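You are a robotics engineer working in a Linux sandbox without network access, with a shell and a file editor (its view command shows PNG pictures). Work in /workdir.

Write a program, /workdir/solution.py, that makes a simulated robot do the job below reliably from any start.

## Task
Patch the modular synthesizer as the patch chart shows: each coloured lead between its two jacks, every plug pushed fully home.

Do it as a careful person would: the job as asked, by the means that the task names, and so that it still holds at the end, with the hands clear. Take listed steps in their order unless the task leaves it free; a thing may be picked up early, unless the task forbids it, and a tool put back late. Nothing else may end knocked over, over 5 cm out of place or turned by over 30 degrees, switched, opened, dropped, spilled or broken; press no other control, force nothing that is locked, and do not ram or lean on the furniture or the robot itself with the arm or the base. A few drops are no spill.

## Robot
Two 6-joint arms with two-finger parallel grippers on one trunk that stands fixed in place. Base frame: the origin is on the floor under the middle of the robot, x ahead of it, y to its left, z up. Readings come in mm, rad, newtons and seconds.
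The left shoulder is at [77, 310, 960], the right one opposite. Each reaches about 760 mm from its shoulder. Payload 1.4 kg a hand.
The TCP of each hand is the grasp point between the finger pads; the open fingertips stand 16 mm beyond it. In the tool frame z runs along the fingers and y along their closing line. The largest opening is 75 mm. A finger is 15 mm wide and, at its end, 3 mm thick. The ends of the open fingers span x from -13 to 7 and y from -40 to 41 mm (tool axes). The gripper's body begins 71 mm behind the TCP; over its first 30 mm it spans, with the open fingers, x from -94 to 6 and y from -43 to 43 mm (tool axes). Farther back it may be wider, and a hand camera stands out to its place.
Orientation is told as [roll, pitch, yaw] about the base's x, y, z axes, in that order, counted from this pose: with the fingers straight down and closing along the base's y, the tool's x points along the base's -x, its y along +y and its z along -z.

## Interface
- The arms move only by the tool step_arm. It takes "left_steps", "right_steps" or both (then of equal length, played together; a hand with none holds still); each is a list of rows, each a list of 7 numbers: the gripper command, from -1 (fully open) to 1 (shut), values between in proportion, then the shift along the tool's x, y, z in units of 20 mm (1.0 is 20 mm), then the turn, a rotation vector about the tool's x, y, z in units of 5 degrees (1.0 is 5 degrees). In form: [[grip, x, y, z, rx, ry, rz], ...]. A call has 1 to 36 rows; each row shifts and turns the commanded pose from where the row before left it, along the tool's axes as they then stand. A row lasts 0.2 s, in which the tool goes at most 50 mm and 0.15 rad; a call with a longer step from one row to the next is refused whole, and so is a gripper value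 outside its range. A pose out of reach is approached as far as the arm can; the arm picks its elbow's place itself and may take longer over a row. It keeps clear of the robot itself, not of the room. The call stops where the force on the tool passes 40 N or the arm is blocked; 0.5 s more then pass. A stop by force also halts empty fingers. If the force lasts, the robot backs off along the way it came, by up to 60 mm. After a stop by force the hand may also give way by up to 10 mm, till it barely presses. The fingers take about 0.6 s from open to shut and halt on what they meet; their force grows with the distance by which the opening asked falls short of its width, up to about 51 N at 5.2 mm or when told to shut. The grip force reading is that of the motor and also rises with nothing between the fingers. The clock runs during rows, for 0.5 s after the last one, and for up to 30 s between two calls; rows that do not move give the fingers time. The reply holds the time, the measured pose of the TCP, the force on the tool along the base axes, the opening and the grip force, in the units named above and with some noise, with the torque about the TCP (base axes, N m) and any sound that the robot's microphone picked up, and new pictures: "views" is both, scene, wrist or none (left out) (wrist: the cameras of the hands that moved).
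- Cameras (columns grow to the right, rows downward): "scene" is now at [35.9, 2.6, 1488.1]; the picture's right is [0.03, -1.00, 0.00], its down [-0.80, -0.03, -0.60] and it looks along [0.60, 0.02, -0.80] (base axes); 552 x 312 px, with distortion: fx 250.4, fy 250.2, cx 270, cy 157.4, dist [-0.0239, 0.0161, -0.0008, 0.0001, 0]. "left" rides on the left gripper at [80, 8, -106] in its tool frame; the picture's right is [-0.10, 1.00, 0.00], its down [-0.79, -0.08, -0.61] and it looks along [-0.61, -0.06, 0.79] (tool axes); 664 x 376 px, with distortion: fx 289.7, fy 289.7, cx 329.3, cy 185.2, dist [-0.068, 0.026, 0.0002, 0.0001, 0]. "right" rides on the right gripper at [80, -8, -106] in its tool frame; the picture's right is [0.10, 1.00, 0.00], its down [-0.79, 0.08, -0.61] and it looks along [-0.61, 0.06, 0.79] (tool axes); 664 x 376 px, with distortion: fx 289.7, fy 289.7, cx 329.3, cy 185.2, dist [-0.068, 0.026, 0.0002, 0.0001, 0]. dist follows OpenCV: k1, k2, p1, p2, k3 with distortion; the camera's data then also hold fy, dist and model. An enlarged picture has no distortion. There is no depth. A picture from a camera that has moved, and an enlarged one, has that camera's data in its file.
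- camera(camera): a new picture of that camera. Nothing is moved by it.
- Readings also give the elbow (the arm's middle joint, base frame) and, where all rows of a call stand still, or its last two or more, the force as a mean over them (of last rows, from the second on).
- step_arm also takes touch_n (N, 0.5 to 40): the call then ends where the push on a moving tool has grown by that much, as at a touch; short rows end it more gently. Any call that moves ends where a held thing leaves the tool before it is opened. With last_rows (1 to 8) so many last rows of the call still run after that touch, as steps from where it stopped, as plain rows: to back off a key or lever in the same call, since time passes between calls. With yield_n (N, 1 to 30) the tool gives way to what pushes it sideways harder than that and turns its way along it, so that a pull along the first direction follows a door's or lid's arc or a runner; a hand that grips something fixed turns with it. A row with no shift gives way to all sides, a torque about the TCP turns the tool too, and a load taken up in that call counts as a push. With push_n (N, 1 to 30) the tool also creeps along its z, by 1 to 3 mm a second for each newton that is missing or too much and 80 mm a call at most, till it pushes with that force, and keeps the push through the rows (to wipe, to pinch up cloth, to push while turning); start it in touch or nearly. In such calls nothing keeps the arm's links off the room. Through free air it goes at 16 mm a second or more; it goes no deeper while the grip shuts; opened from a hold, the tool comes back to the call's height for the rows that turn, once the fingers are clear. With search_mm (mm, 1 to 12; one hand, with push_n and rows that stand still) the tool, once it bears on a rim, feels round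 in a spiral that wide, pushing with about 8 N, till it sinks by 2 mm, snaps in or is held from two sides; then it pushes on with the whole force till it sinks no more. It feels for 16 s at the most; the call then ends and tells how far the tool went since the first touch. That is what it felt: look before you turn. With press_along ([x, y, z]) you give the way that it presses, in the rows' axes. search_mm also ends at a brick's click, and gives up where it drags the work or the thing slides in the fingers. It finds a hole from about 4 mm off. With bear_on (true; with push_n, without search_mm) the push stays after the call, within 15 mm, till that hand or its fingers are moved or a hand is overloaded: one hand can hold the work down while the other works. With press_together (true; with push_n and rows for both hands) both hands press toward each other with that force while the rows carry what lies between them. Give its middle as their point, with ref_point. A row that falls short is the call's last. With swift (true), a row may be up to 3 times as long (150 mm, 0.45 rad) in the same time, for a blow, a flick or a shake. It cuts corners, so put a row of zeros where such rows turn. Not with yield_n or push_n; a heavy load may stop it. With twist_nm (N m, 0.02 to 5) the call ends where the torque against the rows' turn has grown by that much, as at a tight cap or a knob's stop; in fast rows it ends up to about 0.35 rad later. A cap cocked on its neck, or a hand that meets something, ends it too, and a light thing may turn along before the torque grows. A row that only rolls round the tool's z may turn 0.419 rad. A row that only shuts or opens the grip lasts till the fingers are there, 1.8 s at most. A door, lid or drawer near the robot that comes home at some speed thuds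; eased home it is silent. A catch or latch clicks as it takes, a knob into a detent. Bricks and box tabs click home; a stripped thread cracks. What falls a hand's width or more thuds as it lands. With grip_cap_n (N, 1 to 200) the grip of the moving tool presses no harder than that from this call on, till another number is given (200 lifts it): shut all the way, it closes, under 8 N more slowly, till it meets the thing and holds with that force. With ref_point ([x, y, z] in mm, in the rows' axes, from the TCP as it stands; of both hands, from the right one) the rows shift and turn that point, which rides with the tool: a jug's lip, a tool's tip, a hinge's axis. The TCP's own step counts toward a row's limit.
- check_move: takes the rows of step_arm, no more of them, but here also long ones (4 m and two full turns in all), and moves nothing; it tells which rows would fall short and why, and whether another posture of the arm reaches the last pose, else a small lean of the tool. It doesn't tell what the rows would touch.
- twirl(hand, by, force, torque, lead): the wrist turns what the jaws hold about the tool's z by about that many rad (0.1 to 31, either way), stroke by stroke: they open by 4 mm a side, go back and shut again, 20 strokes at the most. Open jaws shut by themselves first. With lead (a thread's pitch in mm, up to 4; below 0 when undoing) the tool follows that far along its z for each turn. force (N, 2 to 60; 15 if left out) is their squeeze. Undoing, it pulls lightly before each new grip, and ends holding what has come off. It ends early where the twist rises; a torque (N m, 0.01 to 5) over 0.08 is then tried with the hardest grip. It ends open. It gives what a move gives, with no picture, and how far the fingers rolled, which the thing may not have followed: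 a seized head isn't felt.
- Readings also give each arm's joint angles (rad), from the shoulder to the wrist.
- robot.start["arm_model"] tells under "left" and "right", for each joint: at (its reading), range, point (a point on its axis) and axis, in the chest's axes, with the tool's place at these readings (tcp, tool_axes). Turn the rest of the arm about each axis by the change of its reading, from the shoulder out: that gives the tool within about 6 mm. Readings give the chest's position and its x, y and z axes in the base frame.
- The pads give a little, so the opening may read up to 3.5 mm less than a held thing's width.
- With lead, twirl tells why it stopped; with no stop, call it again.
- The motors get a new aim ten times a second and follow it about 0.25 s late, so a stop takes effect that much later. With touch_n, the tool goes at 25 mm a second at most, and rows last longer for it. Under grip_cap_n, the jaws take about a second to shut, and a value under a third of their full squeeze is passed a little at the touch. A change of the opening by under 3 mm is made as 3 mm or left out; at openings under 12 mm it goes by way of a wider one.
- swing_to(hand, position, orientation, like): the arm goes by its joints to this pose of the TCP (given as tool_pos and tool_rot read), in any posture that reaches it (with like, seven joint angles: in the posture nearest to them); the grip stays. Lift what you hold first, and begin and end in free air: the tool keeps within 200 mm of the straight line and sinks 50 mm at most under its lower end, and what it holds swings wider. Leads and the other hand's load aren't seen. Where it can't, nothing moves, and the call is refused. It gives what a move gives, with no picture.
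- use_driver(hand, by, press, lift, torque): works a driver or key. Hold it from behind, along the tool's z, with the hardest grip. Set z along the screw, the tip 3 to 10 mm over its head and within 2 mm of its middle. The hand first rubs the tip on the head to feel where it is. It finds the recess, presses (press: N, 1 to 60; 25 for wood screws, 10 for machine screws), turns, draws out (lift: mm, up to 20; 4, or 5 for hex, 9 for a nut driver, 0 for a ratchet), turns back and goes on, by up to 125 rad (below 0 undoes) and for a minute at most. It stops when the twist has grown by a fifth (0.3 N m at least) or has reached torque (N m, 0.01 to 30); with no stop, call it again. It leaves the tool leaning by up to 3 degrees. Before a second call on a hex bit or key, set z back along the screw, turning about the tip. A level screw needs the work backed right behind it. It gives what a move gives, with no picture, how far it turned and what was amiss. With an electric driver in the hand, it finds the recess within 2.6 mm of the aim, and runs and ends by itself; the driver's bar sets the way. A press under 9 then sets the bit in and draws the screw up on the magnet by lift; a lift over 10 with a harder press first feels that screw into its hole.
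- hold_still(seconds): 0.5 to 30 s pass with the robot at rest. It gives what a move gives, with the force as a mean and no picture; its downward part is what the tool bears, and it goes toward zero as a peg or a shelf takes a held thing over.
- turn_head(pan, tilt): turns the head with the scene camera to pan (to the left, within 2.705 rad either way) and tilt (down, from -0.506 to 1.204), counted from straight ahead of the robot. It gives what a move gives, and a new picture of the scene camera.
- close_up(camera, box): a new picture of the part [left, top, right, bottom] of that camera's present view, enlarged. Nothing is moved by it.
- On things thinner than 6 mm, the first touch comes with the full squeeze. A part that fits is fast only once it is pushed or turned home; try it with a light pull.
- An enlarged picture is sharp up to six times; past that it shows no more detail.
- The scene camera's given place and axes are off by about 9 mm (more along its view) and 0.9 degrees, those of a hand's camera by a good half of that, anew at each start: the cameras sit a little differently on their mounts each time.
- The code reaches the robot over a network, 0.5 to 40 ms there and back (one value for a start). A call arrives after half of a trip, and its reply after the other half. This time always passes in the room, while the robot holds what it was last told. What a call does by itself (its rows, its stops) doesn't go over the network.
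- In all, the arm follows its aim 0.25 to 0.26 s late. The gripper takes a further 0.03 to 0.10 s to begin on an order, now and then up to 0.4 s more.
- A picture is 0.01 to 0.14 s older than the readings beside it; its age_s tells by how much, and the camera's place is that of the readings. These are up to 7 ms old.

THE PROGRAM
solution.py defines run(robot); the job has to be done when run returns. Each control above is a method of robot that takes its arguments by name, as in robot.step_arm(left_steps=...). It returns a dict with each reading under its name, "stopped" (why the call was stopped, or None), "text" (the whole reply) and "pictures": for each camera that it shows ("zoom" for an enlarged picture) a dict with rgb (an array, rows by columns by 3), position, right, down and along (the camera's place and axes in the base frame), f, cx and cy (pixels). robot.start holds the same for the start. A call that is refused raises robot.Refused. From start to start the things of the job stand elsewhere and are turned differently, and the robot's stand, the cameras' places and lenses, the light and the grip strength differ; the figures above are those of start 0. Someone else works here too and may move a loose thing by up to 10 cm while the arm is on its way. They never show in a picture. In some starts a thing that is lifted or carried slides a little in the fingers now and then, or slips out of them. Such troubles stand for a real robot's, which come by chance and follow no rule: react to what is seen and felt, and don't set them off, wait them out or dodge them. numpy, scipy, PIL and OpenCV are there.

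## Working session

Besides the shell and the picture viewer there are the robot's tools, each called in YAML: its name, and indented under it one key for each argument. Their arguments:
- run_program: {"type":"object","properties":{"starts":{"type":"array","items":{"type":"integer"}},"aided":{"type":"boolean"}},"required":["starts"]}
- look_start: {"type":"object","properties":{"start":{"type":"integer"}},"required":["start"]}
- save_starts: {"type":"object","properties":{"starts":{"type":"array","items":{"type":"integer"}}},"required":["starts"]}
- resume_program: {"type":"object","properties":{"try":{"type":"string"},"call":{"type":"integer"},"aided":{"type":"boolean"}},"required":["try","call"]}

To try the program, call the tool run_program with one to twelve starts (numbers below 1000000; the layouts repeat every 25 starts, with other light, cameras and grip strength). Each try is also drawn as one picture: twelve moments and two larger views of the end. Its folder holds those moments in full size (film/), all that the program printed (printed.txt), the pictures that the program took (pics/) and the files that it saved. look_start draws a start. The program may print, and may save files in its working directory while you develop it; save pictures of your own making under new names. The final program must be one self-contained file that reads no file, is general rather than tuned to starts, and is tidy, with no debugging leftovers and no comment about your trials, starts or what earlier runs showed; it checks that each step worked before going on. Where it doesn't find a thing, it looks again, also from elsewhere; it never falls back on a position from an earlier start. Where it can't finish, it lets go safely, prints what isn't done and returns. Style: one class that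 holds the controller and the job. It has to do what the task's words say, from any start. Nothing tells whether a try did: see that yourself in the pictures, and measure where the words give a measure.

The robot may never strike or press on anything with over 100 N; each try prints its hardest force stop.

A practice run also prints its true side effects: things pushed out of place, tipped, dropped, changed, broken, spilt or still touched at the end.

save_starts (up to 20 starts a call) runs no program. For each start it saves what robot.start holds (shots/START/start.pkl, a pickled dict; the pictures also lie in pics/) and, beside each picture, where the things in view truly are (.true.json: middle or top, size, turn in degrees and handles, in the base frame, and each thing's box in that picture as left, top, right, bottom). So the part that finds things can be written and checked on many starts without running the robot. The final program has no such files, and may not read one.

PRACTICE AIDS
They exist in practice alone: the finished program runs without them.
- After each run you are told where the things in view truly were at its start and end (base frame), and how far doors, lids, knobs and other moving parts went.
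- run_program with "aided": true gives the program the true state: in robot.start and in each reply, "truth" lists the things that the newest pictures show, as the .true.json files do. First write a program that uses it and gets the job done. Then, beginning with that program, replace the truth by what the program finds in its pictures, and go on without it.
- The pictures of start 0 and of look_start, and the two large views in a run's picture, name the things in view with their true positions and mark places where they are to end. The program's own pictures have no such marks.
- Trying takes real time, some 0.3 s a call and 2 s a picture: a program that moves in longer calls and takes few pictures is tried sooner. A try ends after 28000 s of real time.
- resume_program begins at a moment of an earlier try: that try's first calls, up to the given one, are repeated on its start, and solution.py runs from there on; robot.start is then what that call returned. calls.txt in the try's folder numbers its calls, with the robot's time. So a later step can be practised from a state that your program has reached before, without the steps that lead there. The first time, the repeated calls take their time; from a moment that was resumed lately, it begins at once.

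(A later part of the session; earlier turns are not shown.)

```bash
cd /workdir && cat part1.py
```

```text
import itertools
from collections import namedtuple

import cv2
import numpy as np
from scipy.optimize import least_squares
from scipy.spatial.transform import Rotation

SIDE = {'left': 1, 'right': -1}
OTHER = {'left': 'right', 'right': 'left'}
UP = np.array([0.0, 0.0, 1.0])
FINGERS_DOWN = np.diag([-1.0, 1.0, -1.0])
TIP = np.array([1.5, 0.0, 16.0])
HEEL = np.array([7.0, 0.0, 16.0])
MAX_STRETCH = 510.0
JOINT_STIFFNESS = np.array([80.0, 80, 80, 10, 10, 10])
JOINT_PLAY = np.array([4.0, 8, 5, 6, 3, 2]) / 1000

PITCH, JACK_Z, CASE_H, CASE_D = 33.0, 30.0, 68.0, 84.0
LIGHT = np.array([1, 1, 0, 0, 0, 1, 1, 0, 0, 0], bool)
JACK_Y = (4.5 - np.arange(10)) * PITCH
BOARD_Z, TABLE_Z = -4.0, -13.0
HUES = {'red': (355, 17, 0.14), 'yellow': (56, 18, 0.22), 'green': (138, 32, 0.07), 'blue': (222, 20, 0.14)}
PLUG_W, PLUG_L, PIN_L, CONE_L, CABLE_L = 12.0, 28.0, 14.0, 9.0, 260.0


def turn(vector):
    return cv2.Rodrigues(np.array(vector, float))[0]


def turn_of(R):
    return Rotation.from_matrix(R).as_rotvec()


def pose(R=np.eye(3), p=(0, 0, 0)):
    T = np.eye(4)
    T[:3, :3], T[:3, 3] = R, p
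    return T


def inv(T):
    return pose(T[:3, :3].T, -T[:3, :3].T @ T[:3, 3])


def apply(T, points):
    return np.asarray(points, float) @ T[:3, :3].T + T[:3, 3]


def nudge(T, x):
    return T @ pose(turn(x[:3]), x[3:6])


def shifted(T, by):
    return pose(T[:3, :3], T[:3, 3] + by)


def attitude(heading, tilt, roll=0.0):
    """Tool axes: fingers leaning from the vertical toward a heading, then rolled (degrees)."""
    heading, tilt, roll = np.radians([heading, tilt, roll])
    return turn([0, 0, heading]) @ turn([0, -tilt, 0]) @ FINGERS_DOWN @ turn([0, 0, roll])


def heading_of(T):
    return np.degrees(np.arctan2(T[1, 0], T[0, 0]))


def level(T):
    return pose(turn([0, 0, np.arctan2(-T[0, 1], T[1, 1])]), T[:3, 3])


def hand_points(width):
    """Points on the gripper's outside, in its own axes; the first eight are on the fingertips' ends and sides."""
    points = [(x, side * (width / 2 + out), 16 - back)
              for back, front, out in ((0, -4, 0), (0, -4, 3), (20, -18, 10), (30, -25, 13), (45, -37, 18), (70, -72, 26))
              for x in (front, 7) for side in (1, -1)]
    points += itertools.product((-94, -60, -27, 6), (-43, 0, 43), (-62, -90))
    points += [(-44 + 33 * np.cos(a), 33 * np.sin(a), z) for a in np.arange(8) * np.pi / 4 for z in (-120, -200)]
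    points += [(88 + x, y, -117 + z) for x, z in ((19, 0), (-19, 0), (0, 19), (0, -19), (-50, 0)) for y in (-22, 22)]
    return np.array(points, float)


def box_distance(points, low, high):
    beyond = np.maximum(np.subtract(low, points), points - high)
    return np.linalg.norm(np.maximum(beyond, 0), axis=-1) + np.minimum(beyond.max(-1), 0)


def link_frames(q, side):
    steps = [((0, 0, 0), (0, 0, -side), q[0]), ((20, 0, 0), (0, 1, 0), q[1]),
             ((0, 0, 264), (0, 1, 0), q[2] - np.pi / 2), ((245, 0, 60), (0, 1, 0), q[3]),
             ((74, 0, 0), (0, 0, side), q[4] - np.pi / 2), ((0, 0, 0), (-side, 0, 0), q[5])]
    T, frames, axes = np.eye(4), [], []
    for offset, axis, angle in steps:
        T = T @ pose(turn(np.multiply(axis, angle)), offset)
        frames.append(T)
        axes.append(T[:3, :3] @ axis)
    return frames, axes


def forward(q, side):
    return link_frames(q, side)[0][5] @ pose([[0, 0, 1], [0, 1, 0], [-1, 0, 0]], (166.3, 0, -44.4))


def gravity_torques(q, side):
    frames, axes = link_frames(q, side)
    masses = [(1, 1.5, (0, 0, 132)), (2, 1.0, (122, 0, 30)), (3, 0.8, (60, 0, 20)), (5, 0.9, (76, 0, 0))]
    torque = np.zeros(6)
    for link, mass, centre in masses:
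        centre = apply(frames[link], centre)
        for j in range(link + 1):
            arm = centre - frames[j][:3, 3]
            torque[j] += mass * 9.81e-3 * (axes[j][1] * arm[0] - axes[j][0] * arm[1])
    return torque


def inverse(T, side):
    """Joint angles and shoulder-to-wrist distance for one or many tool poses in the arm's frame."""
    R = T[..., :3, :3]
    w = T[..., :3, 3] + R @ np.array([-44.4, 0, -166.3])
    a = np.arctan2(w[..., 1], w[..., 0])
    c, s, z = np.cos(a), np.sin(a), R[..., 2]
    pitch = np.arctan2(-z[..., 2], z[..., 0] * c + z[..., 1] * s)
    r = np.hypot(w[..., 0], w[..., 1]) - 20 - 74 * np.cos(pitch)
    h = w[..., 2] + 74 * np.sin(pitch)
    stretch, upper, fore = np.hypot(r, h), 264, np.hypot(245, 60)
    bend = np.arccos(np.clip((np.minimum(stretch, 514) ** 2 - upper ** 2 - fore ** 2) / (2 * upper * fore), -1, 1))
    q1 = np.arctan2(r, h) - np.arctan2(fore * np.sin(bend), upper + fore * np.cos(bend))
    q2 = bend + np.arctan2(60, 245)
    q4 = np.pi / 2 + side * np.arcsin(np.clip(z[..., 1] * c - z[..., 0] * s, -1, 1))
    x0 = -np.stack([c * np.sin(pitch), s * np.sin(pitch), np.cos(pitch)], -1)
    q5 = -side * np.arctan2((np.cross(x0, R[..., 0]) * z).sum(-1), (x0 * R[..., 0]).sum(-1))
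    return np.stack([-side * a, q1, q2, pitch + np.pi / 2 - q1 - q2, q4, q5], -1), stretch


def camera_pose(picture):
    axes = np.array([picture['right'], picture['down'], picture['along']]).T
    return pose(Rotation.from_matrix(axes).as_matrix(), picture['position'])


def project(picture, P):
    """Pixels of points given in the camera's frame."""
    P = np.asarray(P, float)
    z = np.maximum(P[..., 2], 1e-3)
    x, y = P[..., 0] / z, P[..., 1] / z
    if 'dist' in picture:
        k1, k2, p1, p2, k3 = picture['dist']
        r2 = np.minimum(x * x + y * y, 4.0)
        g = 1 + r2 * (k1 + r2 * (k2 + r2 * k3))
        x, y = x * g + 2 * p1 * x * y + p2 * (r2 + 2 * x * x), y * g + p1 * (r2 + 2 * y * y) + 2 * p2 * x * y
    return np.stack([x * picture['f'] + picture['cx'], y * picture.get('fy', picture['f']) + picture['cy']], -1)


def sample(image, uv, fill=np.nan):
    uv = np.clip(uv, -1e4, 1e4).astype(np.float32)
    out = cv2.remap(image, uv.reshape(-1, uv.shape[-2], 2), None, cv2.INTER_LINEAR,
                    borderMode=cv2.BORDER_CONSTANT, borderValue=(fill,) * 4)
    return out.reshape(uv.shape[:-1] + image.shape[2:])


def brightness(picture):
    if 'grey' not in picture:
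        picture['grey'] = cv2.GaussianBlur(np.log(picture['rgb'].astype(np.float32).mean(2) + 20), (0, 0), 0.8)
    return picture['grey']


def synth_edges():
    """Rows of point, tangent, way to the brighter side, and whether that side is known."""
    rows = []
    for i in np.flatnonzero(LIGHT[:-1] != LIGHT[1:]):
        y, bright = JACK_Y[i] - PITCH / 2, 1 if LIGHT[i] else -1
        rows += [(0, y, z, 0, 0, 1, 0, bright, 0, 1) for z in np.arange(4, 66, 3)]
        rows += [(x, y, CASE_H, 1, 0, 0, 0, bright, 0, 1) for x in np.arange(4, 82, 4)]
    for y, light in zip(JACK_Y, LIGHT):
        for a in np.linspace(0, 2 * np.pi, 8 if light else 16, endpoint=False):
            c, s = np.cos(a), np.sin(a)
            if light:
                rows.append((-0.6, y + 2.2 * c, JACK_Z + 2.2 * s, 0, -s, c, 0, c, s, 1))
            else:
                rows.append((0, y + 7.75 * c, JACK_Z + 7.75 * s, 0, -s, c, 0, -c, -s, 1))
        for d in (-11, 0, 11):
            rows.append((0, y + d, CASE_H, 0, 1, 0, 0, 0, 1, 0))
            if light:
                rows.append((CASE_D, y + d, CASE_H, 0, 1, 0, -1, 0, 0, 0))
    return np.array(rows, float)


SYNTH_EDGES = synth_edges()


def find_edges(picture, image, T, edges, reach, least):
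    """Look across each model edge for the nearest strong step in the image."""
    uv, ahead, aside = (project(picture, apply(T, edges[:, :3] + 0.2 * d)) for d in (0, edges[:, 3:6], edges[:, 6:9]))
    normal = (ahead - uv)[:, ::-1] * [1, -1]
    normal /= np.linalg.norm(normal, axis=1)[:, None] + 1e-9
    normal *= np.where((normal * (aside - uv)).sum(1) < 0, -1, 1)[:, None]
    k = np.arange(-np.ceil(reach) - 1, np.ceil(reach) + 1.1, 0.5)
    line = uv[:, None] + k[:, None] * normal[:, None]
    profile = sum(sample(image, line + d * normal[:, None, ::-1] * [1, -1]) for d in (-1, 0, 1)) / 3
    slope, k = np.nan_to_num(profile[:, 4:] - profile[:, :-4]), k[3:-3]
    slope = np.where(edges[:, 9:] > 0, slope, np.abs(slope))
    before, here, after = slope[:, :-2], slope[:, 1:-1], slope[:, 2:]
    peaks = np.where((here >= before) & (here > after), here, 0)
    best = np.arange(len(edges)), (peaks * np.exp(-0.5 * (k / reach) ** 2)).argmax(1)
    offset = k[best[1]] + 0.25 * (before - after)[best] / np.minimum((before - 2 * here + after)[best], -1e-6)
    return peaks[best] > least, normal, uv + offset[:, None] * normal


def track_synth(picture, T, reaches=(5, 3, 2, 1.2, 1)):
    """Refine the synth's pose in the camera; also gives how many edge points agree, and their share."""
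    start, eye, edges = T, inv(T)[:3, 3], SYNTH_EDGES
    if eye[2] < CASE_H + 12:
        edges = edges[edges[:, 0] < 1]
    if eye[0] > -15:
        edges = edges[edges[:, 2] >= CASE_H]
    uv = project(picture, apply(T, edges[:, :3]))
    edges = edges[((uv > 2) & (uv < np.array(picture['rgb'].shape[1::-1]) - 3)).all(1)]
    if len(edges) < 30:
        return T, 0, 0.0
    scale = picture['f'] / np.median(apply(T, edges[:, :3])[:, 2])
    for reach in reaches:
        seen, normal, found = find_edges(picture, brightness(picture), T, edges, max(reach * scale, 2), 0.05)

        def misfit(x):
            return ((project(picture, apply(nudge(T, x), edges[seen, :3])) - found[seen]) * normal[seen]).sum(1)

        def cost(x):
            D = inv(start) @ nudge(T, x)
            return np.r_[misfit(x) / max(0.3, 0.25 * reach * scale), turn_of(D[:3, :3]) / 0.03, D[:3, 3] / 10]

        x = least_squares(cost, np.zeros(6), loss='cauchy', x_scale=[0.005] * 3 + [1] * 3, ftol=1e-5).x
        agree = int((np.abs(misfit(x)) < max(0.7, 0.3 * scale)).sum())
        T = nudge(T, x)
    return T, agree, agree / len(edges)


def detail(image, size):
    return image - 0.7 * cv2.GaussianBlur(image, (0, 0), size)


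def search_panel(picture, T, span=70):
    """Slide the front panel's pattern over the picture to get the synth's rough pose in the camera."""
    def grid(margin):
        y, z = np.meshgrid(164 + margin - np.arange(0, 330 + 2 * margin, 2),
                           CASE_H - 1 + margin - np.arange(0, CASE_H + 2 * margin, 2))
        return np.stack([0 * y, y, z], -1)

    _, y, z = np.moveaxis(grid(0), -1, 0)
    module = ((165 - y) // PITCH).astype(int)
    radius = np.hypot(y - JACK_Y[module], z - JACK_Z)
    pattern = np.select([radius < 2.4, radius < 7.75, LIGHT[module], z > 43], [0, 1, 0.85, 0.25], 0)
    pattern = detail(cv2.GaussianBlur(pattern.astype(np.float32), (0, 0), 0.75), 6)
    image = cv2.GaussianBlur(brightness(picture), (0, 0), picture['f'] / max(T[2, 3], 100))
    points, best = grid(span), (-1, T)
    for roll in np.linspace(-0.15, 0.15, 7):
        for yaw in (-0.1, 0, 0.1):
            for depth in (-36, -24, -12, 0, 12, 24, 36):
                U = nudge(T, [roll, 0, yaw, depth, 0, 0])
                flat = sample(image, project(picture, apply(U, points)), float(image.mean()))
                _, score, _, (a, b) = cv2.minMaxLoc(cv2.matchTemplate(detail(flat, 6), pattern, cv2.TM_CCOEFF_NORMED))
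                if score > best[0]:
                    best = score, nudge(U, [0, 0, 0, 0, span - 2 * a, span - 2 * b])
    return best[1]


def search_top(picture, camera):
    """Places in the room, best first, where the picture shows the pattern of the synth's top."""
    y, x = np.meshgrid(163.5 - np.arange(0, 330, 3), CASE_D - 1.5 - np.arange(0, CASE_D, 3))
    module = ((165 - y) // PITCH).astype(int)
    knob = np.hypot(y - JACK_Y[module], x - 65) < 8
    pattern = cv2.GaussianBlur(np.where(knob, 1 - LIGHT[module], LIGHT[module]).astype(np.float32), (0, 0), 1)
    y, x = np.meshgrid(598.5 - np.arange(0, 1200, 3), 758.5 - np.arange(0, 510, 3))
    image, found = brightness(picture), []
    for height in (710, 750, 790):
        for yaw in np.radians(np.arange(-30, 31, 3)):
            U = pose(turn([0, 0, yaw]), (0, 0, height))
            points = apply(inv(camera) @ U, np.stack([x, y, 0 * x + CASE_H], -1))
            flat = sample(image, project(picture, points), float(image.mean()))
            _, score, _, (a, b) = cv2.minMaxLoc(cv2.matchTemplate(flat, pattern, cv2.TM_CCOEFF_NORMED))
            found.append((score, U @ pose(p=(760 - 3 * b - CASE_D, 600 - 3 * a - 165, 0))))
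    return [T for _, T in sorted(found, key=lambda item: -item[0])]


def find_fingertip(picture, expected):
    """Pixel of the dark, pointed fingertip near a point given in the camera's frame."""
    image, mm = brightness(picture), picture['f'] / expected[2]
    u, v = project(picture, expected)
    half = int(9 * mm)
    a, b = np.meshgrid(*[np.arange(-half, half + 1) / mm] * 2)
    inside = (b > 0) & (np.abs(a) < 1.2 + 0.15 * b)
    outside = (b < 0) | (np.abs(a) > 2.5 + 0.7 * b)
    near = np.hypot(a, b) < 9
    kernel = (outside & near) / (outside & near).sum() - (inside & near) / (inside & near).sum()
    score = cv2.filter2D(image, -1, kernel.astype(np.float32), borderType=cv2.BORDER_REPLICATE)
    columns, rows = np.meshgrid(np.arange(image.shape[1]), np.arange(image.shape[0]))
    _, contrast, _, (u, v) = cv2.minMaxLoc(np.where(np.hypot(columns - u, rows - v) < 20 * mm, score, 0))
    window = np.hypot(columns - u, rows - v) < 5 * mm
    dark = window & (image < np.mean(np.percentile(image[window], [8, 70])))
    if contrast < 0.15 or not dark.any():
        return None
    top = np.percentile(rows[dark], 1)
    return np.array([columns[dark & (rows < top + 0.8 * mm)].mean(), top])


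def tinted(picture, colour):
    """How surely each pixel has a lead's colour, after balancing on the picture's grey parts."""
    if 'hsv' not in picture:
        rgb = cv2.GaussianBlur(picture['rgb'].astype(np.float32), (0, 0), 0.6)
        lit = rgb[::3, ::3].reshape(-1, 3)
        lit = np.r_[lit[(lit.max(1) > 50) & (lit.max(1) < 240)], np.ones((1, 3), np.float32)]
        tint = lit / lit.mean(1, keepdims=True)
        white = np.median(tint, 0)
        for _ in range(2):
            spread = np.abs(tint - white).max(1)
            white = np.median(tint[spread <= np.median(spread)], 0)
        unclipped = np.clip((255 - rgb.max(2, keepdims=True)) / 25, 0, 1)
        picture['hsv'] = cv2.split(cv2.cvtColor(rgb / (1 + (white - 1) * unclipped), cv2.COLOR_RGB2HSV))
    if colour not in picture:
        hue, saturation, value = picture['hsv']
        middle, width, palest = HUES[colour]
        vivid = np.clip((saturation * value / (value + 15) - palest) / 0.15, 0, 1)
        picture[colour] = vivid * np.clip((width - np.abs((hue - middle + 180) % 360 - 180)) / 6 + 0.5, 0, 1)
    return picture[colour]


def read_chart(picture):
    """The two jacks of each colour, from the chart's row of dots; None where that row isn't made out."""
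    dots, ring = [], np.array([(np.cos(a), np.sin(a)) for a in np.arange(24) * np.pi / 12])
    for colour in HUES:
        image, found = tinted(picture, colour), []
        depth = cv2.GaussianBlur(cv2.distanceTransform((image > 0.5).astype(np.uint8), cv2.DIST_L2, 5), (0, 0), 1.2)
        while len(found) < 7 and depth.max() > 1.8:
            _, radius, _, middle = cv2.minMaxLoc(depth)
            cv2.circle(depth, middle, int(2 * radius) + 2, 0, -1)
            if sample(image, middle + (1.4 * radius + 2) * ring, 1).mean() < 0.25:
                found.append((*middle, colour))
        dots += found
    dots.sort()
    uv, grey = np.array([dot[:2] for dot in dots], float), brightness(picture)
    best, chart = 0.8, None
    for first, last in itertools.combinations(range(len(dots)), 2):
        along = uv[last] - uv[first]
        length = np.linalg.norm(along)
        if length < 80:
            continue
        along /= length
        row = [i for i in range(first, last + 1) if abs((uv[i] - uv[first]) @ [-along[1], along[0]]) < length / 70]
        if sorted(dots[i][2] for i in row) != sorted(2 * list(HUES)):
            continue
        gaps = np.diff(uv[row] @ along)
        steps = gaps / np.median(gaps)
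        if np.abs(steps - steps.round()).max() > 0.25 or steps.min() < 0.5:
            continue
        slots = np.r_[0, np.cumsum(steps.round())].astype(int)
        for shift in range(len(LIGHT) - slots[-1]):
            curve = np.polyfit(slots + shift, uv[row], 2)
            beside = np.arange(len(LIGHT))[:, None] + [-0.36, 0.36]
            shade = sample(grey, np.stack([np.polyval(c, beside) for c in curve.T], -1), 0).mean(1)
            match = np.corrcoef(shade, LIGHT)[0, 1]
            if match > best:
                best, chart = match, {c: [int(s + shift) for i, s in zip(row, slots) if dots[i][2] == c] for c in HUES}
    return chart


def plug_surface():
    """Points on a plug's rounded body: the origin is the pin's foot, and x runs along the pin."""
    radius = 1.6
    a, b = np.meshgrid(*[np.linspace(0, np.pi / 2, 4)] * 2)
    corner = radius * np.stack([np.cos(a) * np.cos(b), np.sin(a) * np.cos(b), np.sin(b)], -1).reshape(-1, 3)
    corner += np.array([PLUG_L, PLUG_W, PLUG_W]) / 2 - radius
    return np.concatenate([corner * signs for signs in itertools.product((1, -1), repeat=3)]) - [PLUG_L / 2, 0, 0]


PLUG_SURFACE = plug_surface()
PLUG_TAIL = np.array([(x, r * np.cos(a), r * np.sin(a)) for x, r in ((-PLUG_L, 4.5), (-PLUG_L - CONE_L - 4, 2.0))
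                      for a in np.arange(12) * np.pi / 6])


def flatten(picture, image, camera, middle, half):
    """The image as it falls on the level plane through a point, at 1 mm a pixel; rows run along y."""
    x, y = np.meshgrid(*[np.arange(-size, size + 1.0) for size in half])
    return sample(image, project(picture, apply(inv(camera), np.stack([x, y, 0 * x], -1) + middle)), 0)


def plug_pattern(eye, heading):
    """Weights that add up to one over a plug's outline on the plane of its axis, and to minus one round it."""
    mask = np.zeros((101, 101), np.uint8)
    for part in (PLUG_TAIL, PLUG_SURFACE):
        points = (part + [PLUG_L / 2, 0, 0]) @ turn([0, 0, heading]).T
        points = (eye + (points - eye) * eye[2] / (eye[2] - points[:, 2:]))[:, :2]
        cv2.fillConvexPoly(mask, cv2.convexHull(np.int32((points + 50) * 8)), 1, shift=3)
    x, y = np.meshgrid(*[np.arange(-50, 51)] * 2)
    along, across = x * np.cos(heading) + y * np.sin(heading), y * np.cos(heading) - x * np.sin(heading)
    away = cv2.distanceTransform(1 - mask, cv2.DIST_L2, 3)
    inside = mask > 0
    around = ((away > 0.5) & (away < 4) & (along > -PLUG_L / 2 - CONE_L)) * 1.0
    around += (away > 2) & (away < 10) & (along > 0) & (np.abs(across) < 8)
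    return (inside / inside.sum() - around / around.sum()).astype(np.float32)


def find_plugs(picture, image, camera, middle, half, headings=np.radians(np.arange(-180, 180, 6))):
    """Scores and poses of the plugs that lie with their axis in the level plane through a point, best first."""
    flat = flatten(picture, image, camera, middle, np.add(half, 50))
    thick = cv2.morphologyEx(cv2.morphologyEx(flat, cv2.MORPH_CLOSE, np.ones((3, 3))), cv2.MORPH_OPEN,
                             cv2.getStructuringElement(cv2.MORPH_ELLIPSE, (11, 11)))
    flat = 0.6 * thick + 0.4 * flat
    scores = np.array([cv2.matchTemplate(flat, plug_pattern(camera[:3, 3] - middle, heading), cv2.TM_CCORR)
                       for heading in headings])
    best, found = scores.max(0), []
    while best.max() > 0.3 and len(found) < 3:
        _, score, _, (a, b) = cv2.minMaxLoc(best)
        R = turn([0, 0, headings[scores[:, b, a].argmax()]])
        found.append((score, pose(R, middle + np.array([a - half[0], b - half[1], 0]) + R[:, 0] * PLUG_L / 2)))
        x, y = np.meshgrid(np.arange(best.shape[1]) - a, np.arange(best.shape[0]) - b)
        best[(np.abs(x * R[0, 0] + y * R[1, 0] + 8) < 36) & (np.abs(x * R[0, 1] + y * R[1, 1]) < 11)] = 0
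    return found


def trace_cable(picture, image, camera, plug, height):
    """Points, 5 mm apart, along the cable that leaves a plug, as far as it shows on the plane at that height."""
    eye, point = camera[:3, 3], apply(plug, [-PLUG_L - CONE_L, 0, 0])
    point = eye + (point - eye) * (eye[2] - height) / (eye[2] - point[2])
    heading, path, doubt = np.arctan2(-plug[1, 0], -plug[0, 0]), [], 0
    bends = np.radians(np.arange(-36, 37, 4))
    while len(path) < 52 and doubt < 3:
        ways = np.stack([np.cos(heading + bends), np.sin(heading + bends), 0 * bends], -1)[:, None]
        ahead, aside = point + ways * np.arange(3, 13)[:, None], ways[..., [1, 0, 2]] * [-1, 1, 0]
        shade = {d: sample(image, project(picture, apply(inv(camera), ahead + d * aside)), 0).mean(1)
                 for d in (-4, -1, 0, 1, 4)}
        line = (shade[-1] + shade[0] + shade[1]) / 3
        i = (line - 0.25 * (shade[-4] + shade[4]) - 0.25 * bends ** 2).argmax()
        doubt = doubt + 1 if line[i] < 0.25 else 0
        heading, point = heading + bends[i], point + 5 * ways[i, 0]
        path.append(point)
    return np.array(path[:len(path) - doubt]).reshape(-1, 3)


def with_glare(picture, image, size):
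    """Count white glare as colour where colour borders on it from two sides."""
    glare = np.clip((picture['rgb'].min(2).astype(np.float32) - 190) / 25, 0, 1)
    return np.maximum(image, glare * cv2.morphologyEx(np.clip(2 * image, 0, 1), cv2.MORPH_CLOSE, np.ones((size, size))))


def fit_plug(picture, colour, start, spread, reaches=(3, 2, 1, 0.6, 0.6)):
    """Fit a plug's outline near a pose in the camera; gives its pose and the share of the outline that agrees."""
    T, scale = start, picture['f'] / start[2, 3]
    image = with_glare(picture, tinted(picture, colour), int(16 * scale))
    rgb = cv2.GaussianBlur(picture['rgb'].astype(np.float32), (0, 0), 0.7)
    for reach in reaches:
        corners = project(picture, apply(T, PLUG_SURFACE))
        hull = cv2.convexHull(corners.astype(np.float32), returnPoints=False).ravel()
        hull = np.r_[hull, hull[0]]
        way = np.r_[0, np.cumsum(np.linalg.norm(np.diff(corners[hull], axis=0), axis=1))]
        points = np.stack([np.interp(np.linspace(0, way[-1], 90), way, c) for c in PLUG_SURFACE[hull].T], -1)
        uv = project(picture, apply(T, points))
        normal = np.gradient(uv, axis=0)[:, ::-1] * [1, -1]
        normal *= np.sign((normal * (uv - uv.mean(0))).sum()) / np.linalg.norm(normal, axis=1)[:, None]
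        span = max(reach * scale, 2.5)
        k = np.arange(-np.ceil(span) - 4, np.ceil(span) + 4.1, 0.5)
        line = uv[:, None] + k[:, None] * normal[:, None]
        shade, share = sample(rgb, line, 0), sample(image, line, 0)
        step = np.linalg.norm(shade[:, 8:-4] - shade[:, 4:-8], axis=2)
        leaves = np.clip(share[:, :-12] - share[:, 12:], 0, 1)
        before, here, after, k = step[:, :-2], step[:, 1:-1], step[:, 2:], k[7:-7]
        peaks = np.where((here >= before) & (here > after), np.sqrt(here) * leaves[:, 1:-1], 0)
        best = np.arange(len(uv)), (peaks * np.exp(-0.5 * (k / span) ** 2)).argmax(1)
        offset = k[best[1]] + 0.25 * (before - after)[best] / np.minimum((before - 2 * here + after)[best], -1e-6)
        seen, found = peaks[best] > 1.5, uv + offset[:, None] * normal

        def misfit(x):
            return ((project(picture, apply(nudge(T, x), points[seen])) - found[seen]) * normal[seen]).sum(1) / scale

        def cost(x):
            D = pose(p=(PLUG_L / 2, 0, 0)) @ inv(start) @ nudge(T, x) @ pose(p=(-PLUG_L / 2, 0, 0))
            bounded = 2 * np.arcsinh(misfit(x) / (0.25 * reach)) / (1 + np.abs(misfit(x)) / reach) ** 0.5
            return np.r_[bounded / 4, np.r_[turn_of(D[:3, :3]), D[:3, 3]] / spread]

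        x = least_squares(cost, np.zeros(6), x_scale=[0.03] * 3 + [1] * 3, ftol=1e-5).x
        agree = (np.abs(misfit(x)) < max(0.3, 0.7 / scale)).sum() / len(uv)
        T = nudge(T, x)
    return T, agree
```

```bash
cd /workdir && sed -n 1,360p part2.py
```

```text
Pinch = namedtuple('Pinch', 'pose width plug lead turned')


class Patcher:
    ERROR_SIZES = np.r_[[0.03] * 3, [0.05] * 3, [0.002] * 3, [0.008] * 3, [12.0] * 3, [0.007] * 3, [1.0] * 3]
    HOLD = inv(pose(attitude(0, 30), (-17, 0, -2)) @ pose(p=-TIP))
    AIM_OFFSETS = [(0, 0), (0, 1.7), (0, -1.7), (1.6, 0.5), (-1.6, 0.5), (0, 3.3), (0, -3.3)]

    def __init__(self, robot):
        self.robot = robot
        self.state = robot.start
        chest = pose(np.array(self.state['chest axes']).T, self.state['chest position'])
        self.base, self.limits, self.mount, self.views = {}, {}, {}, dict(self.state['pictures'])
        for hand in SIDE:
            model = self.state['arm_model'][hand]
            self.base[hand] = chest @ pose(p=(*model['point'][0][:2], model['point'][1][2]))
            self.limits[hand] = np.delete(model['range'], 2, 0).T + [[0.04], [-0.04]]
            self.mount[hand] = inv(self.reading(hand)) @ camera_pose(self.views[hand])
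        self.command = {hand: self.reading(hand) for hand in SIDE}
        self.grip = {hand: -1.0 for hand in SIDE}
        self.wound = {hand: np.zeros(6) for hand in SIDE}
        self.errors = {hand: np.zeros(len(self.ERROR_SIZES)) for hand in SIDE}
        self.sightings = {hand: [] for hand in SIDE}
        self.synth = self.board = self.head = self.chart = None
        self.loose, self.gaps, self.snapped = {}, {}, set()
        self.seating_force = 22.0
        self.tries, self.attempts = dict.fromkeys(HUES, 0), {colour: [] for colour in HUES}

    # ---- arm model

    def reading(self, hand):
        R = Rotation.from_euler('xyz', self.state[hand + '_tool_rot']).as_matrix()
        return pose(R @ FINGERS_DOWN, self.state[hand + '_tool_pos'])

    def joints(self, hand, T=None):
        return inverse(inv(self.base[hand]) @ (self.reading(hand) if T is None else T), SIDE[hand])[0]

    def modelled_tool(self, hand, q, torque, errors):
        return shifted(self.base[hand] @ forward(q + errors[:6] + errors[6:12] * torque, SIDE[hand]), errors[12:15])

    def true_pose(self, hand, T=None):
        q = self.joints(hand, T)
        return self.modelled_tool(hand, q, gravity_torques(q, SIDE[hand]), self.errors[hand])

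    def camera_in_tool(self, hand, errors=None):
        return nudge(self.mount[hand], (self.errors[hand] if errors is None else errors)[15:])

    def camera(self, hand):
        return self.true_pose(hand) @ self.camera_in_tool(hand)

    def calibrate(self, hand, camera):
        """Fit the arm's joint offsets and sag to all camera poses that were measured against the synth."""
        q = self.joints(hand)
        self.sightings[hand].append((q, gravity_torques(q, SIDE[hand]), camera))

        def cost(u):
            errors, terms = u * self.ERROR_SIZES, [u]
            mount = inv(self.camera_in_tool(hand, errors))
            for q, torque, seen in self.sightings[hand]:
                D = inv(self.modelled_tool(hand, q, torque, errors)) @ seen @ mount
                terms += [D[:3, 3] / 0.8, cv2.Rodrigues(D[:3, :3])[0].ravel() / 0.005]
            return np.concatenate(terms)

        fit = least_squares(cost, self.errors[hand] / self.ERROR_SIZES, max_nfev=4)
        self.errors[hand] = fit.x * self.ERROR_SIZES

    def solve(self, hand, T):
        """Joint readings that put the tool truly at the poses T, and the room left to the arm's limits."""
        errors = self.errors[hand]
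        q, stretch = inverse(inv(shifted(self.base[hand], errors[12:15])) @ T, SIDE[hand])
        q = q - errors[:6]
        if q.ndim == 1:
            q = q - errors[6:12] * gravity_torques(q, SIDE[hand])
        low, high = self.limits[hand]
        return q, np.minimum((MAX_STRETCH - stretch) / 100, np.minimum(q - low, high - q).min(-1))

    def reaches(self, hand, T):
        return self.solve(hand, T)[1] > 0

    def posture(self, hand, q):
        q = np.clip(q, *self.limits[hand])
        q[2] = max(q[2], 0.36)
        return self.base[hand] @ forward(q, SIDE[hand])

    def command_for(self, hand, T):
        return self.posture(hand, self.solve(hand, T)[0])

    def aim(self, hand):
        return self.true_pose(hand, self.command[hand])

    # ---- motion

    def call(self, name, **arguments):
        reply = getattr(self.robot, name)(**arguments)
        if 'left_tool_pos' in reply:
            self.state = reply
        return reply

    def play(self, commands, rest=0, **options):
        """Send each hand through its commanded poses, one a row; tells whether all rows ran."""
        rows = {hand: [] for hand in commands}
        for hand, poses in commands.items():
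            for A, B in zip([self.command[hand]] + poses, poses):
                wound = self.wound[hand] + 0.7 * (self.joints(hand, B) - self.joints(hand, A))
                self.wound[hand] = np.clip(wound, -JOINT_PLAY, JOINT_PLAY)
                swing, shift = turn_of(A[:3, :3].T @ B[:3, :3]), B[:3, 3] - A[:3, 3]
                count = 1 + int(max(np.linalg.norm(shift) / 49, np.linalg.norm(swing) / 0.148))
                rows[hand] += [np.r_[self.grip[hand], (A[:3, :3] @ turn(swing * i / count)).T @ shift / count / 20,
                                     swing / count / np.radians(5)].tolist() for i in range(count)]
        length = max(map(len, rows.values())) + rest
        for hand in rows:
            rows[hand] += [[self.grip[hand]] + [0.0] * 6] * (length - len(rows[hand]))
        for first in range(0, length, 36):
            reply = self.call('step_arm', **{hand + '_steps': rows[hand][first:first + 36] for hand in rows}, **options)
            if reply['stopped'] or 'out of reach' in reply['text']:
                self.command = {hand: self.reading(hand) for hand in SIDE}
                return False
        self.command.update({hand: poses[-1] for hand, poses in commands.items()})
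        return True

    def line(self, hand, targets, step):
        """Commanded poses along straight lines through true poses."""
        here, commands = self.aim(hand), []
        for target in targets:
            swing, shift = turn_of(here[:3, :3].T @ target[:3, :3]), target[:3, 3] - here[:3, 3]
            count = 1 + int(max(np.linalg.norm(shift) / step, np.linalg.norm(swing) / 0.135))
            commands += [self.command_for(hand, shifted(nudge(here, np.r_[swing * part, 0, 0, 0]), shift * part))
                         for part in np.arange(1, count + 1) / count]
            here = target
        return commands

    def move(self, paths, step=40.0, rest=0):
        return self.play({hand: self.line(hand, targets, step) for hand, targets in paths.items()}, rest)

    def miss(self, hand, T):
        return T[:3, 3] - self.true_pose(hand)[:3, 3]

    def ease(self, targets):
        """A short, slow move that makes up for the joints' lag, and for their friction where they turn back."""
        commands = {}
        for hand, T in targets.items():
            need = self.solve(hand, T)[0] - self.joints(hand)
            need += np.sign(need) * np.minimum(2.3 * np.abs(need), JOINT_PLAY - np.sign(need) * self.wound[hand])
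            q, count = self.joints(hand, self.command[hand]), 1 + int(np.linalg.norm(self.miss(hand, T)) / 14)
            commands[hand] = [self.posture(hand, q + need * (i + 1) / count) for i in range(count)]
        return self.play(commands)

    def loaded(self, hand, command, force):
        """A command changed so that the soft arm, held where it is, presses with a force at its fingertips."""
        q = self.joints(hand)
        frames, axes = link_frames(q, SIDE[hand])
        tip, force = apply(forward(q, SIDE[hand]), TIP), self.base[hand][:3, :3].T @ force
        torque = [axis @ np.cross(tip - frame[:3, 3], force) / 1000 for frame, axis in zip(frames, axes)]
        return self.posture(hand, self.joints(hand, command) + torque / JOINT_STIFFNESS)

    def set_jaws(self, hand, width):
        self.grip[hand] = float(np.clip(1 - width / 37.5, -1, 1))

    def jaws(self, hand, width, **options):
        self.set_jaws(hand, width)
        self.play({hand: [self.command[hand]]}, **options)
        return self.width(hand)

    def width(self, hand):
        return self.state[hand + '_gripper_width']

    def park(self):
        """Lift the hands straight up, then take them out of the head camera's view."""
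        for _ in range(3):
            paths = {}
            for hand, side in SIDE.items():
                here, parked = self.aim(hand), pose(attitude(0, 10), (280, 430 * side, 960))
                if np.linalg.norm(here[:3, 3] - parked[:3, 3]) > 20:
                    rise = 0 if self.synth is None else max(0, 130 - apply(inv(self.synth) @ here, TIP)[2])
                    paths[hand] = [shifted(here, rise * UP), parked]
            if not paths or self.move(paths):
                break
        for hand in SIDE:
            if np.linalg.norm(self.miss(hand, self.aim(hand))) > 25:
                self.command[hand] = self.reading(hand)

    # ---- the bench

    def at(self, heading, tilt, point, synth=None):
        """The tool pose with the fingertips at a point of the synth's frame."""
        return (self.synth if synth is None else synth) @ pose(attitude(heading, tilt), point) @ pose(p=-TIP)

    def on_ground(self, points, height=0.0):
        """Points seen by the head, slid along their sight lines to a height over the board or the table."""
        eye, points = self.head[:3, 3], np.asarray(points)

        def slid(z):
            return eye + (points - eye) * ((eye[2] - z - height) / (eye[2] - points[..., 2]))[..., None]

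        return slid(self.ground(slid(self.board[2, 3] + BOARD_Z)))

    def ground(self, points, margin=0):
        x, y, _ = np.moveaxis(apply(inv(self.board), points), -1, 0)
        on_board = (np.abs(y) < 210 + margin) & (np.abs(x - 85) < 220 + margin)
        return self.board[2, 3] + np.where(on_board, BOARD_Z, TABLE_Z)

    def clearance(self, poses, width, plugs):
        """The gripper's least distance from the synth and the ground, and that of its fingers from lesser things."""
        points = np.einsum('nij,mj->nmi', poses[:, :3, :3], hand_points(width)) + poses[:, None, :3, 3]
        local, height = apply(inv(self.synth), points), points[..., 2] - self.ground(points, 4)
        body = [box_distance(local, (-2, -177, -50), (CASE_D + 2, 177, CASE_H + 2)),
                box_distance(local, (48, -160, 0), (70, 160, 84)), height[:, 24:]]
        fingers = [np.where(height[:, :8] < -5, -1, 99)]
        fingers += [box_distance(local[:, :20], (-45, JACK_Y[jack] - 7, 22), (0, JACK_Y[jack] + 7, 38))
                    for jack in self.gaps]
        fingers += [box_distance(apply(inv(plug), points[:, :12]), (-PLUG_L - 6, -6, -30), (PIN_L, 6, 6))
                    for plug in plugs]
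        return np.hstack(body).min(1), np.hstack(fingers).min(1)

    # ---- seeing

    def zoom(self, camera, points, margin=0):
        """An enlarged picture of points given in the camera's frame."""
        view = self.views[camera]
        size = np.array(view['rgb'].shape[1::-1], float)
        uv = np.clip(project(view, points), 0, size)
        half = np.maximum((np.ptp(uv, axis=0) / 2 + margin) / size, 1 / 12).max().clip(0, 0.5) * size
        middle = np.clip((uv.min(0) + uv.max(0)) / 2, half, size - half)
        box = [float(value) for value in (*(middle - half), *(middle + half))]
        return self.call('close_up', camera=camera, box=box)['pictures']['zoom']

    def look_at(self, frame, *ranges):
        return self.zoom('scene', apply(inv(self.head) @ frame, list(itertools.product(*ranges))))

    def find_synth(self):
        corners = list(itertools.product((0, CASE_D), (-200, 200), (0, CASE_H)))
        for pan, tilt in ((0, 0.92), (0.3, 0.95), (-0.3, 0.95), (0, 0.75)):
            view = self.call('turn_head', pan=pan, tilt=tilt)['pictures']['scene']
            camera = camera_pose(view)
            for guess in search_top(view, camera)[:6:2]:
                picture = self.zoom('scene', apply(inv(camera) @ guess, corners))
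                T, count, _ = track_synth(picture, search_panel(picture, inv(camera) @ guess, 40))
                if count > 170:
                    self.synth = self.board = level(camera @ T)
                    self.head = self.synth @ inv(T)
                    return True
        return False

    def follow_synth(self):
        """Bring the synth's place up to date; gives the head's picture of it, or None."""
        for attempt in range(3):
            if attempt:
                view = self.call('camera', camera='scene')['pictures']['scene']
                guess = search_top(view, self.head)[2 * attempt - 2]
                lift = (self.head[2, 3] - self.synth[2, 3] - CASE_H) / (self.head[2, 3] - guess[2, 3] - CASE_H)
                self.synth = shifted(guess, (guess[:3, 3] + CASE_H * UP - self.head[:3, 3]) * (lift - 1))
            picture = self.look_at(self.synth, (-50, CASE_D), (-185, 185), (0, CASE_H))
            guess = inv(self.head) @ self.synth
            T, count, _ = track_synth(picture, search_panel(picture, guess, 40) if attempt else guess)
            if count > 170:
                self.synth = level(self.head @ T)
                self.synth[2, 3] = self.board[2, 3]
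                return picture, T
        return None

    def find_chart(self):
        for left, right in ((240, -240), (420, -60), (60, -420), (450, -450)):
            self.chart = read_chart(self.look_at(self.synth, (330, 450), (left, right), (0, 330)))
            if self.chart:
                return True
        return False

    def find_fingertips(self, hand):
        """Correct the hand camera's place on the hand by where it sees the open fingertips."""
        half = self.width(hand) / 2 + 1.2
        tips = apply(inv(self.mount[hand]), [(7, -half, 16), (7, half, 16)])
        picture = self.zoom(hand, tips, 40)
        found = [find_fingertip(picture, tip) for tip in tips]
        if any(pixel is None for pixel in found):
            return False
        fit = least_squares(lambda x: (project(picture, tips - x) - found).ravel(), np.zeros(3))
        if np.abs(fit.fun).max() > 6 or np.linalg.norm(fit.x) > 25:
            return False
        self.mount[hand] = self.mount[hand] @ pose(p=fit.x)
        return True

    def sight_synth(self, hand, guess=None):
        """The synth's pose as a hand's camera has it, or None."""
        picture = self.call('camera', camera=hand)['pictures'][hand]
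        start = inv(self.camera(hand)) @ (self.synth if guess is None else guess)
        for search in (False, True):
            T, count, share = track_synth(picture, search_panel(picture, start) if search else start)
            if count >= 80 and share >= 0.5:
                return self.camera(hand) @ T
        return None

    def sight_plug(self, hand, colour, guess):
        """The pose of a lying plug as a hand's camera has it, or None if none lies near the guess."""
        camera, middle = self.camera(hand), apply(guess, [-PLUG_L / 2, 0, 0])
        picture = self.zoom(hand, apply(inv(camera), middle + list(itertools.product((-36, 36), (-36, 36), (0,)))))
        image = with_glare(picture, tinted(picture, colour), int(16 * picture['f'] / apply(inv(camera), middle)[2]))
        headings = np.radians(heading_of(guess) + np.arange(-24, 25, 6))
        found = [plug for score, plug in find_plugs(picture, image, camera, middle, (22, 22), headings) if score > 0.45]
        if not found:
            return None
        plug = min(found, key=lambda plug: np.linalg.norm(plug[:3, 3] - guess[:3, 3]))
        T, agree = fit_plug(picture, colour, inv(camera) @ plug, (0.15, 0.08, 0.1, 5, 4, 5))
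        return camera @ T if agree > 0.35 else None

    def sight_held(self, hand, colour, held):
        """The pose in the tool of the plug between the fingers, or None."""
        mount = self.camera_in_tool(hand)
        picture = self.zoom(hand, apply(inv(mount) @ held, PLUG_SURFACE), 18)
        fits = []
        for slide in ((0, 0, 0), (0, 0, -4), (0, 0, 4), (0, 0, -8)):
            T, agree = fit_plug(picture, colour, inv(mount) @ held @ pose(p=slide), (0.03, 0.08, 0.02, 4, 1, 2))
            fits.append((agree, mount @ T))
            if agree > 0.5:
                break
        agree, held = max(fits, key=lambda fit: fit[0])
        return held if agree > 0.3 else None

    def survey(self):
        """See from the head which jacks hold their plugs, how deep, and where the other plugs lie."""
        self.park()
        seen = self.follow_synth()
        if seen is None:
            return False
        picture, T = seen
        self.gaps = {}
        for colour, jacks in self.chart.items():
            image = tinted(picture, colour)
            for jack in jacks:
                middle = np.array([-PLUG_L / 2 - 5, JACK_Y[jack], JACK_Z])
                for score, plug in find_plugs(picture, image, inv(T), middle, (9, 3), [0.0])[:1]:
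                    plug[1, 3] = JACK_Y[jack]
                    if score > 0.45:
                        fitted = fit_plug(picture, colour, T @ plug, (0.5, 0.02, 0.02, 3, 0.5, 0.1), (2, 1))[0]
                        self.gaps[jack] = -(inv(T) @ fitted)[0, 3]
        self.overview = self.look_at(self.board, (-170, 330), (-400, 400), (0,))
        self.loose = {colour: self.find_loose(colour) for colour in self.chart}
        return True

    def find_loose(self, colour):
        missing, image = len(self.open_jacks(colour)), tinted(self.overview, colour)
        middle, half = apply(self.board, [80, 0, 0]), np.array([280, 430])
        rows, columns = np.nonzero(flatten(self.overview, image, self.head, middle, half) > 0.7)
        if not missing or len(rows) < 60:
            return []
        low, high = np.array([columns.min(), rows.min()]), np.array([columns.max(), rows.max()])
        plugs = []
        for score, plug in find_plugs(self.overview, image, self.head, middle + [*((low + high) // 2 - half), 0],
                                      (high - low) // 2 + 3):
            centre = self.on_ground(apply(plug, [-PLUG_L / 2, 0, 0]), PLUG_W / 2)
            plug = pose(plug[:3, :3], centre + plug[:3, 0] * PLUG_L / 2)
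            in_synth = box_distance(apply(inv(self.synth) @ plug, [0, 0, 0]), (-7, -172, -50), (20, 172, 50)) < 0
            if score > 0.45 and not in_synth:
                plugs.append(plug)
        return plugs[:missing]

    def clutter(self, colour, poses, width):
        """How much of other leads lies where the fingers would close."""
        image = np.max([tinted(self.overview, other) for other in HUES if other != colour], 0)
```

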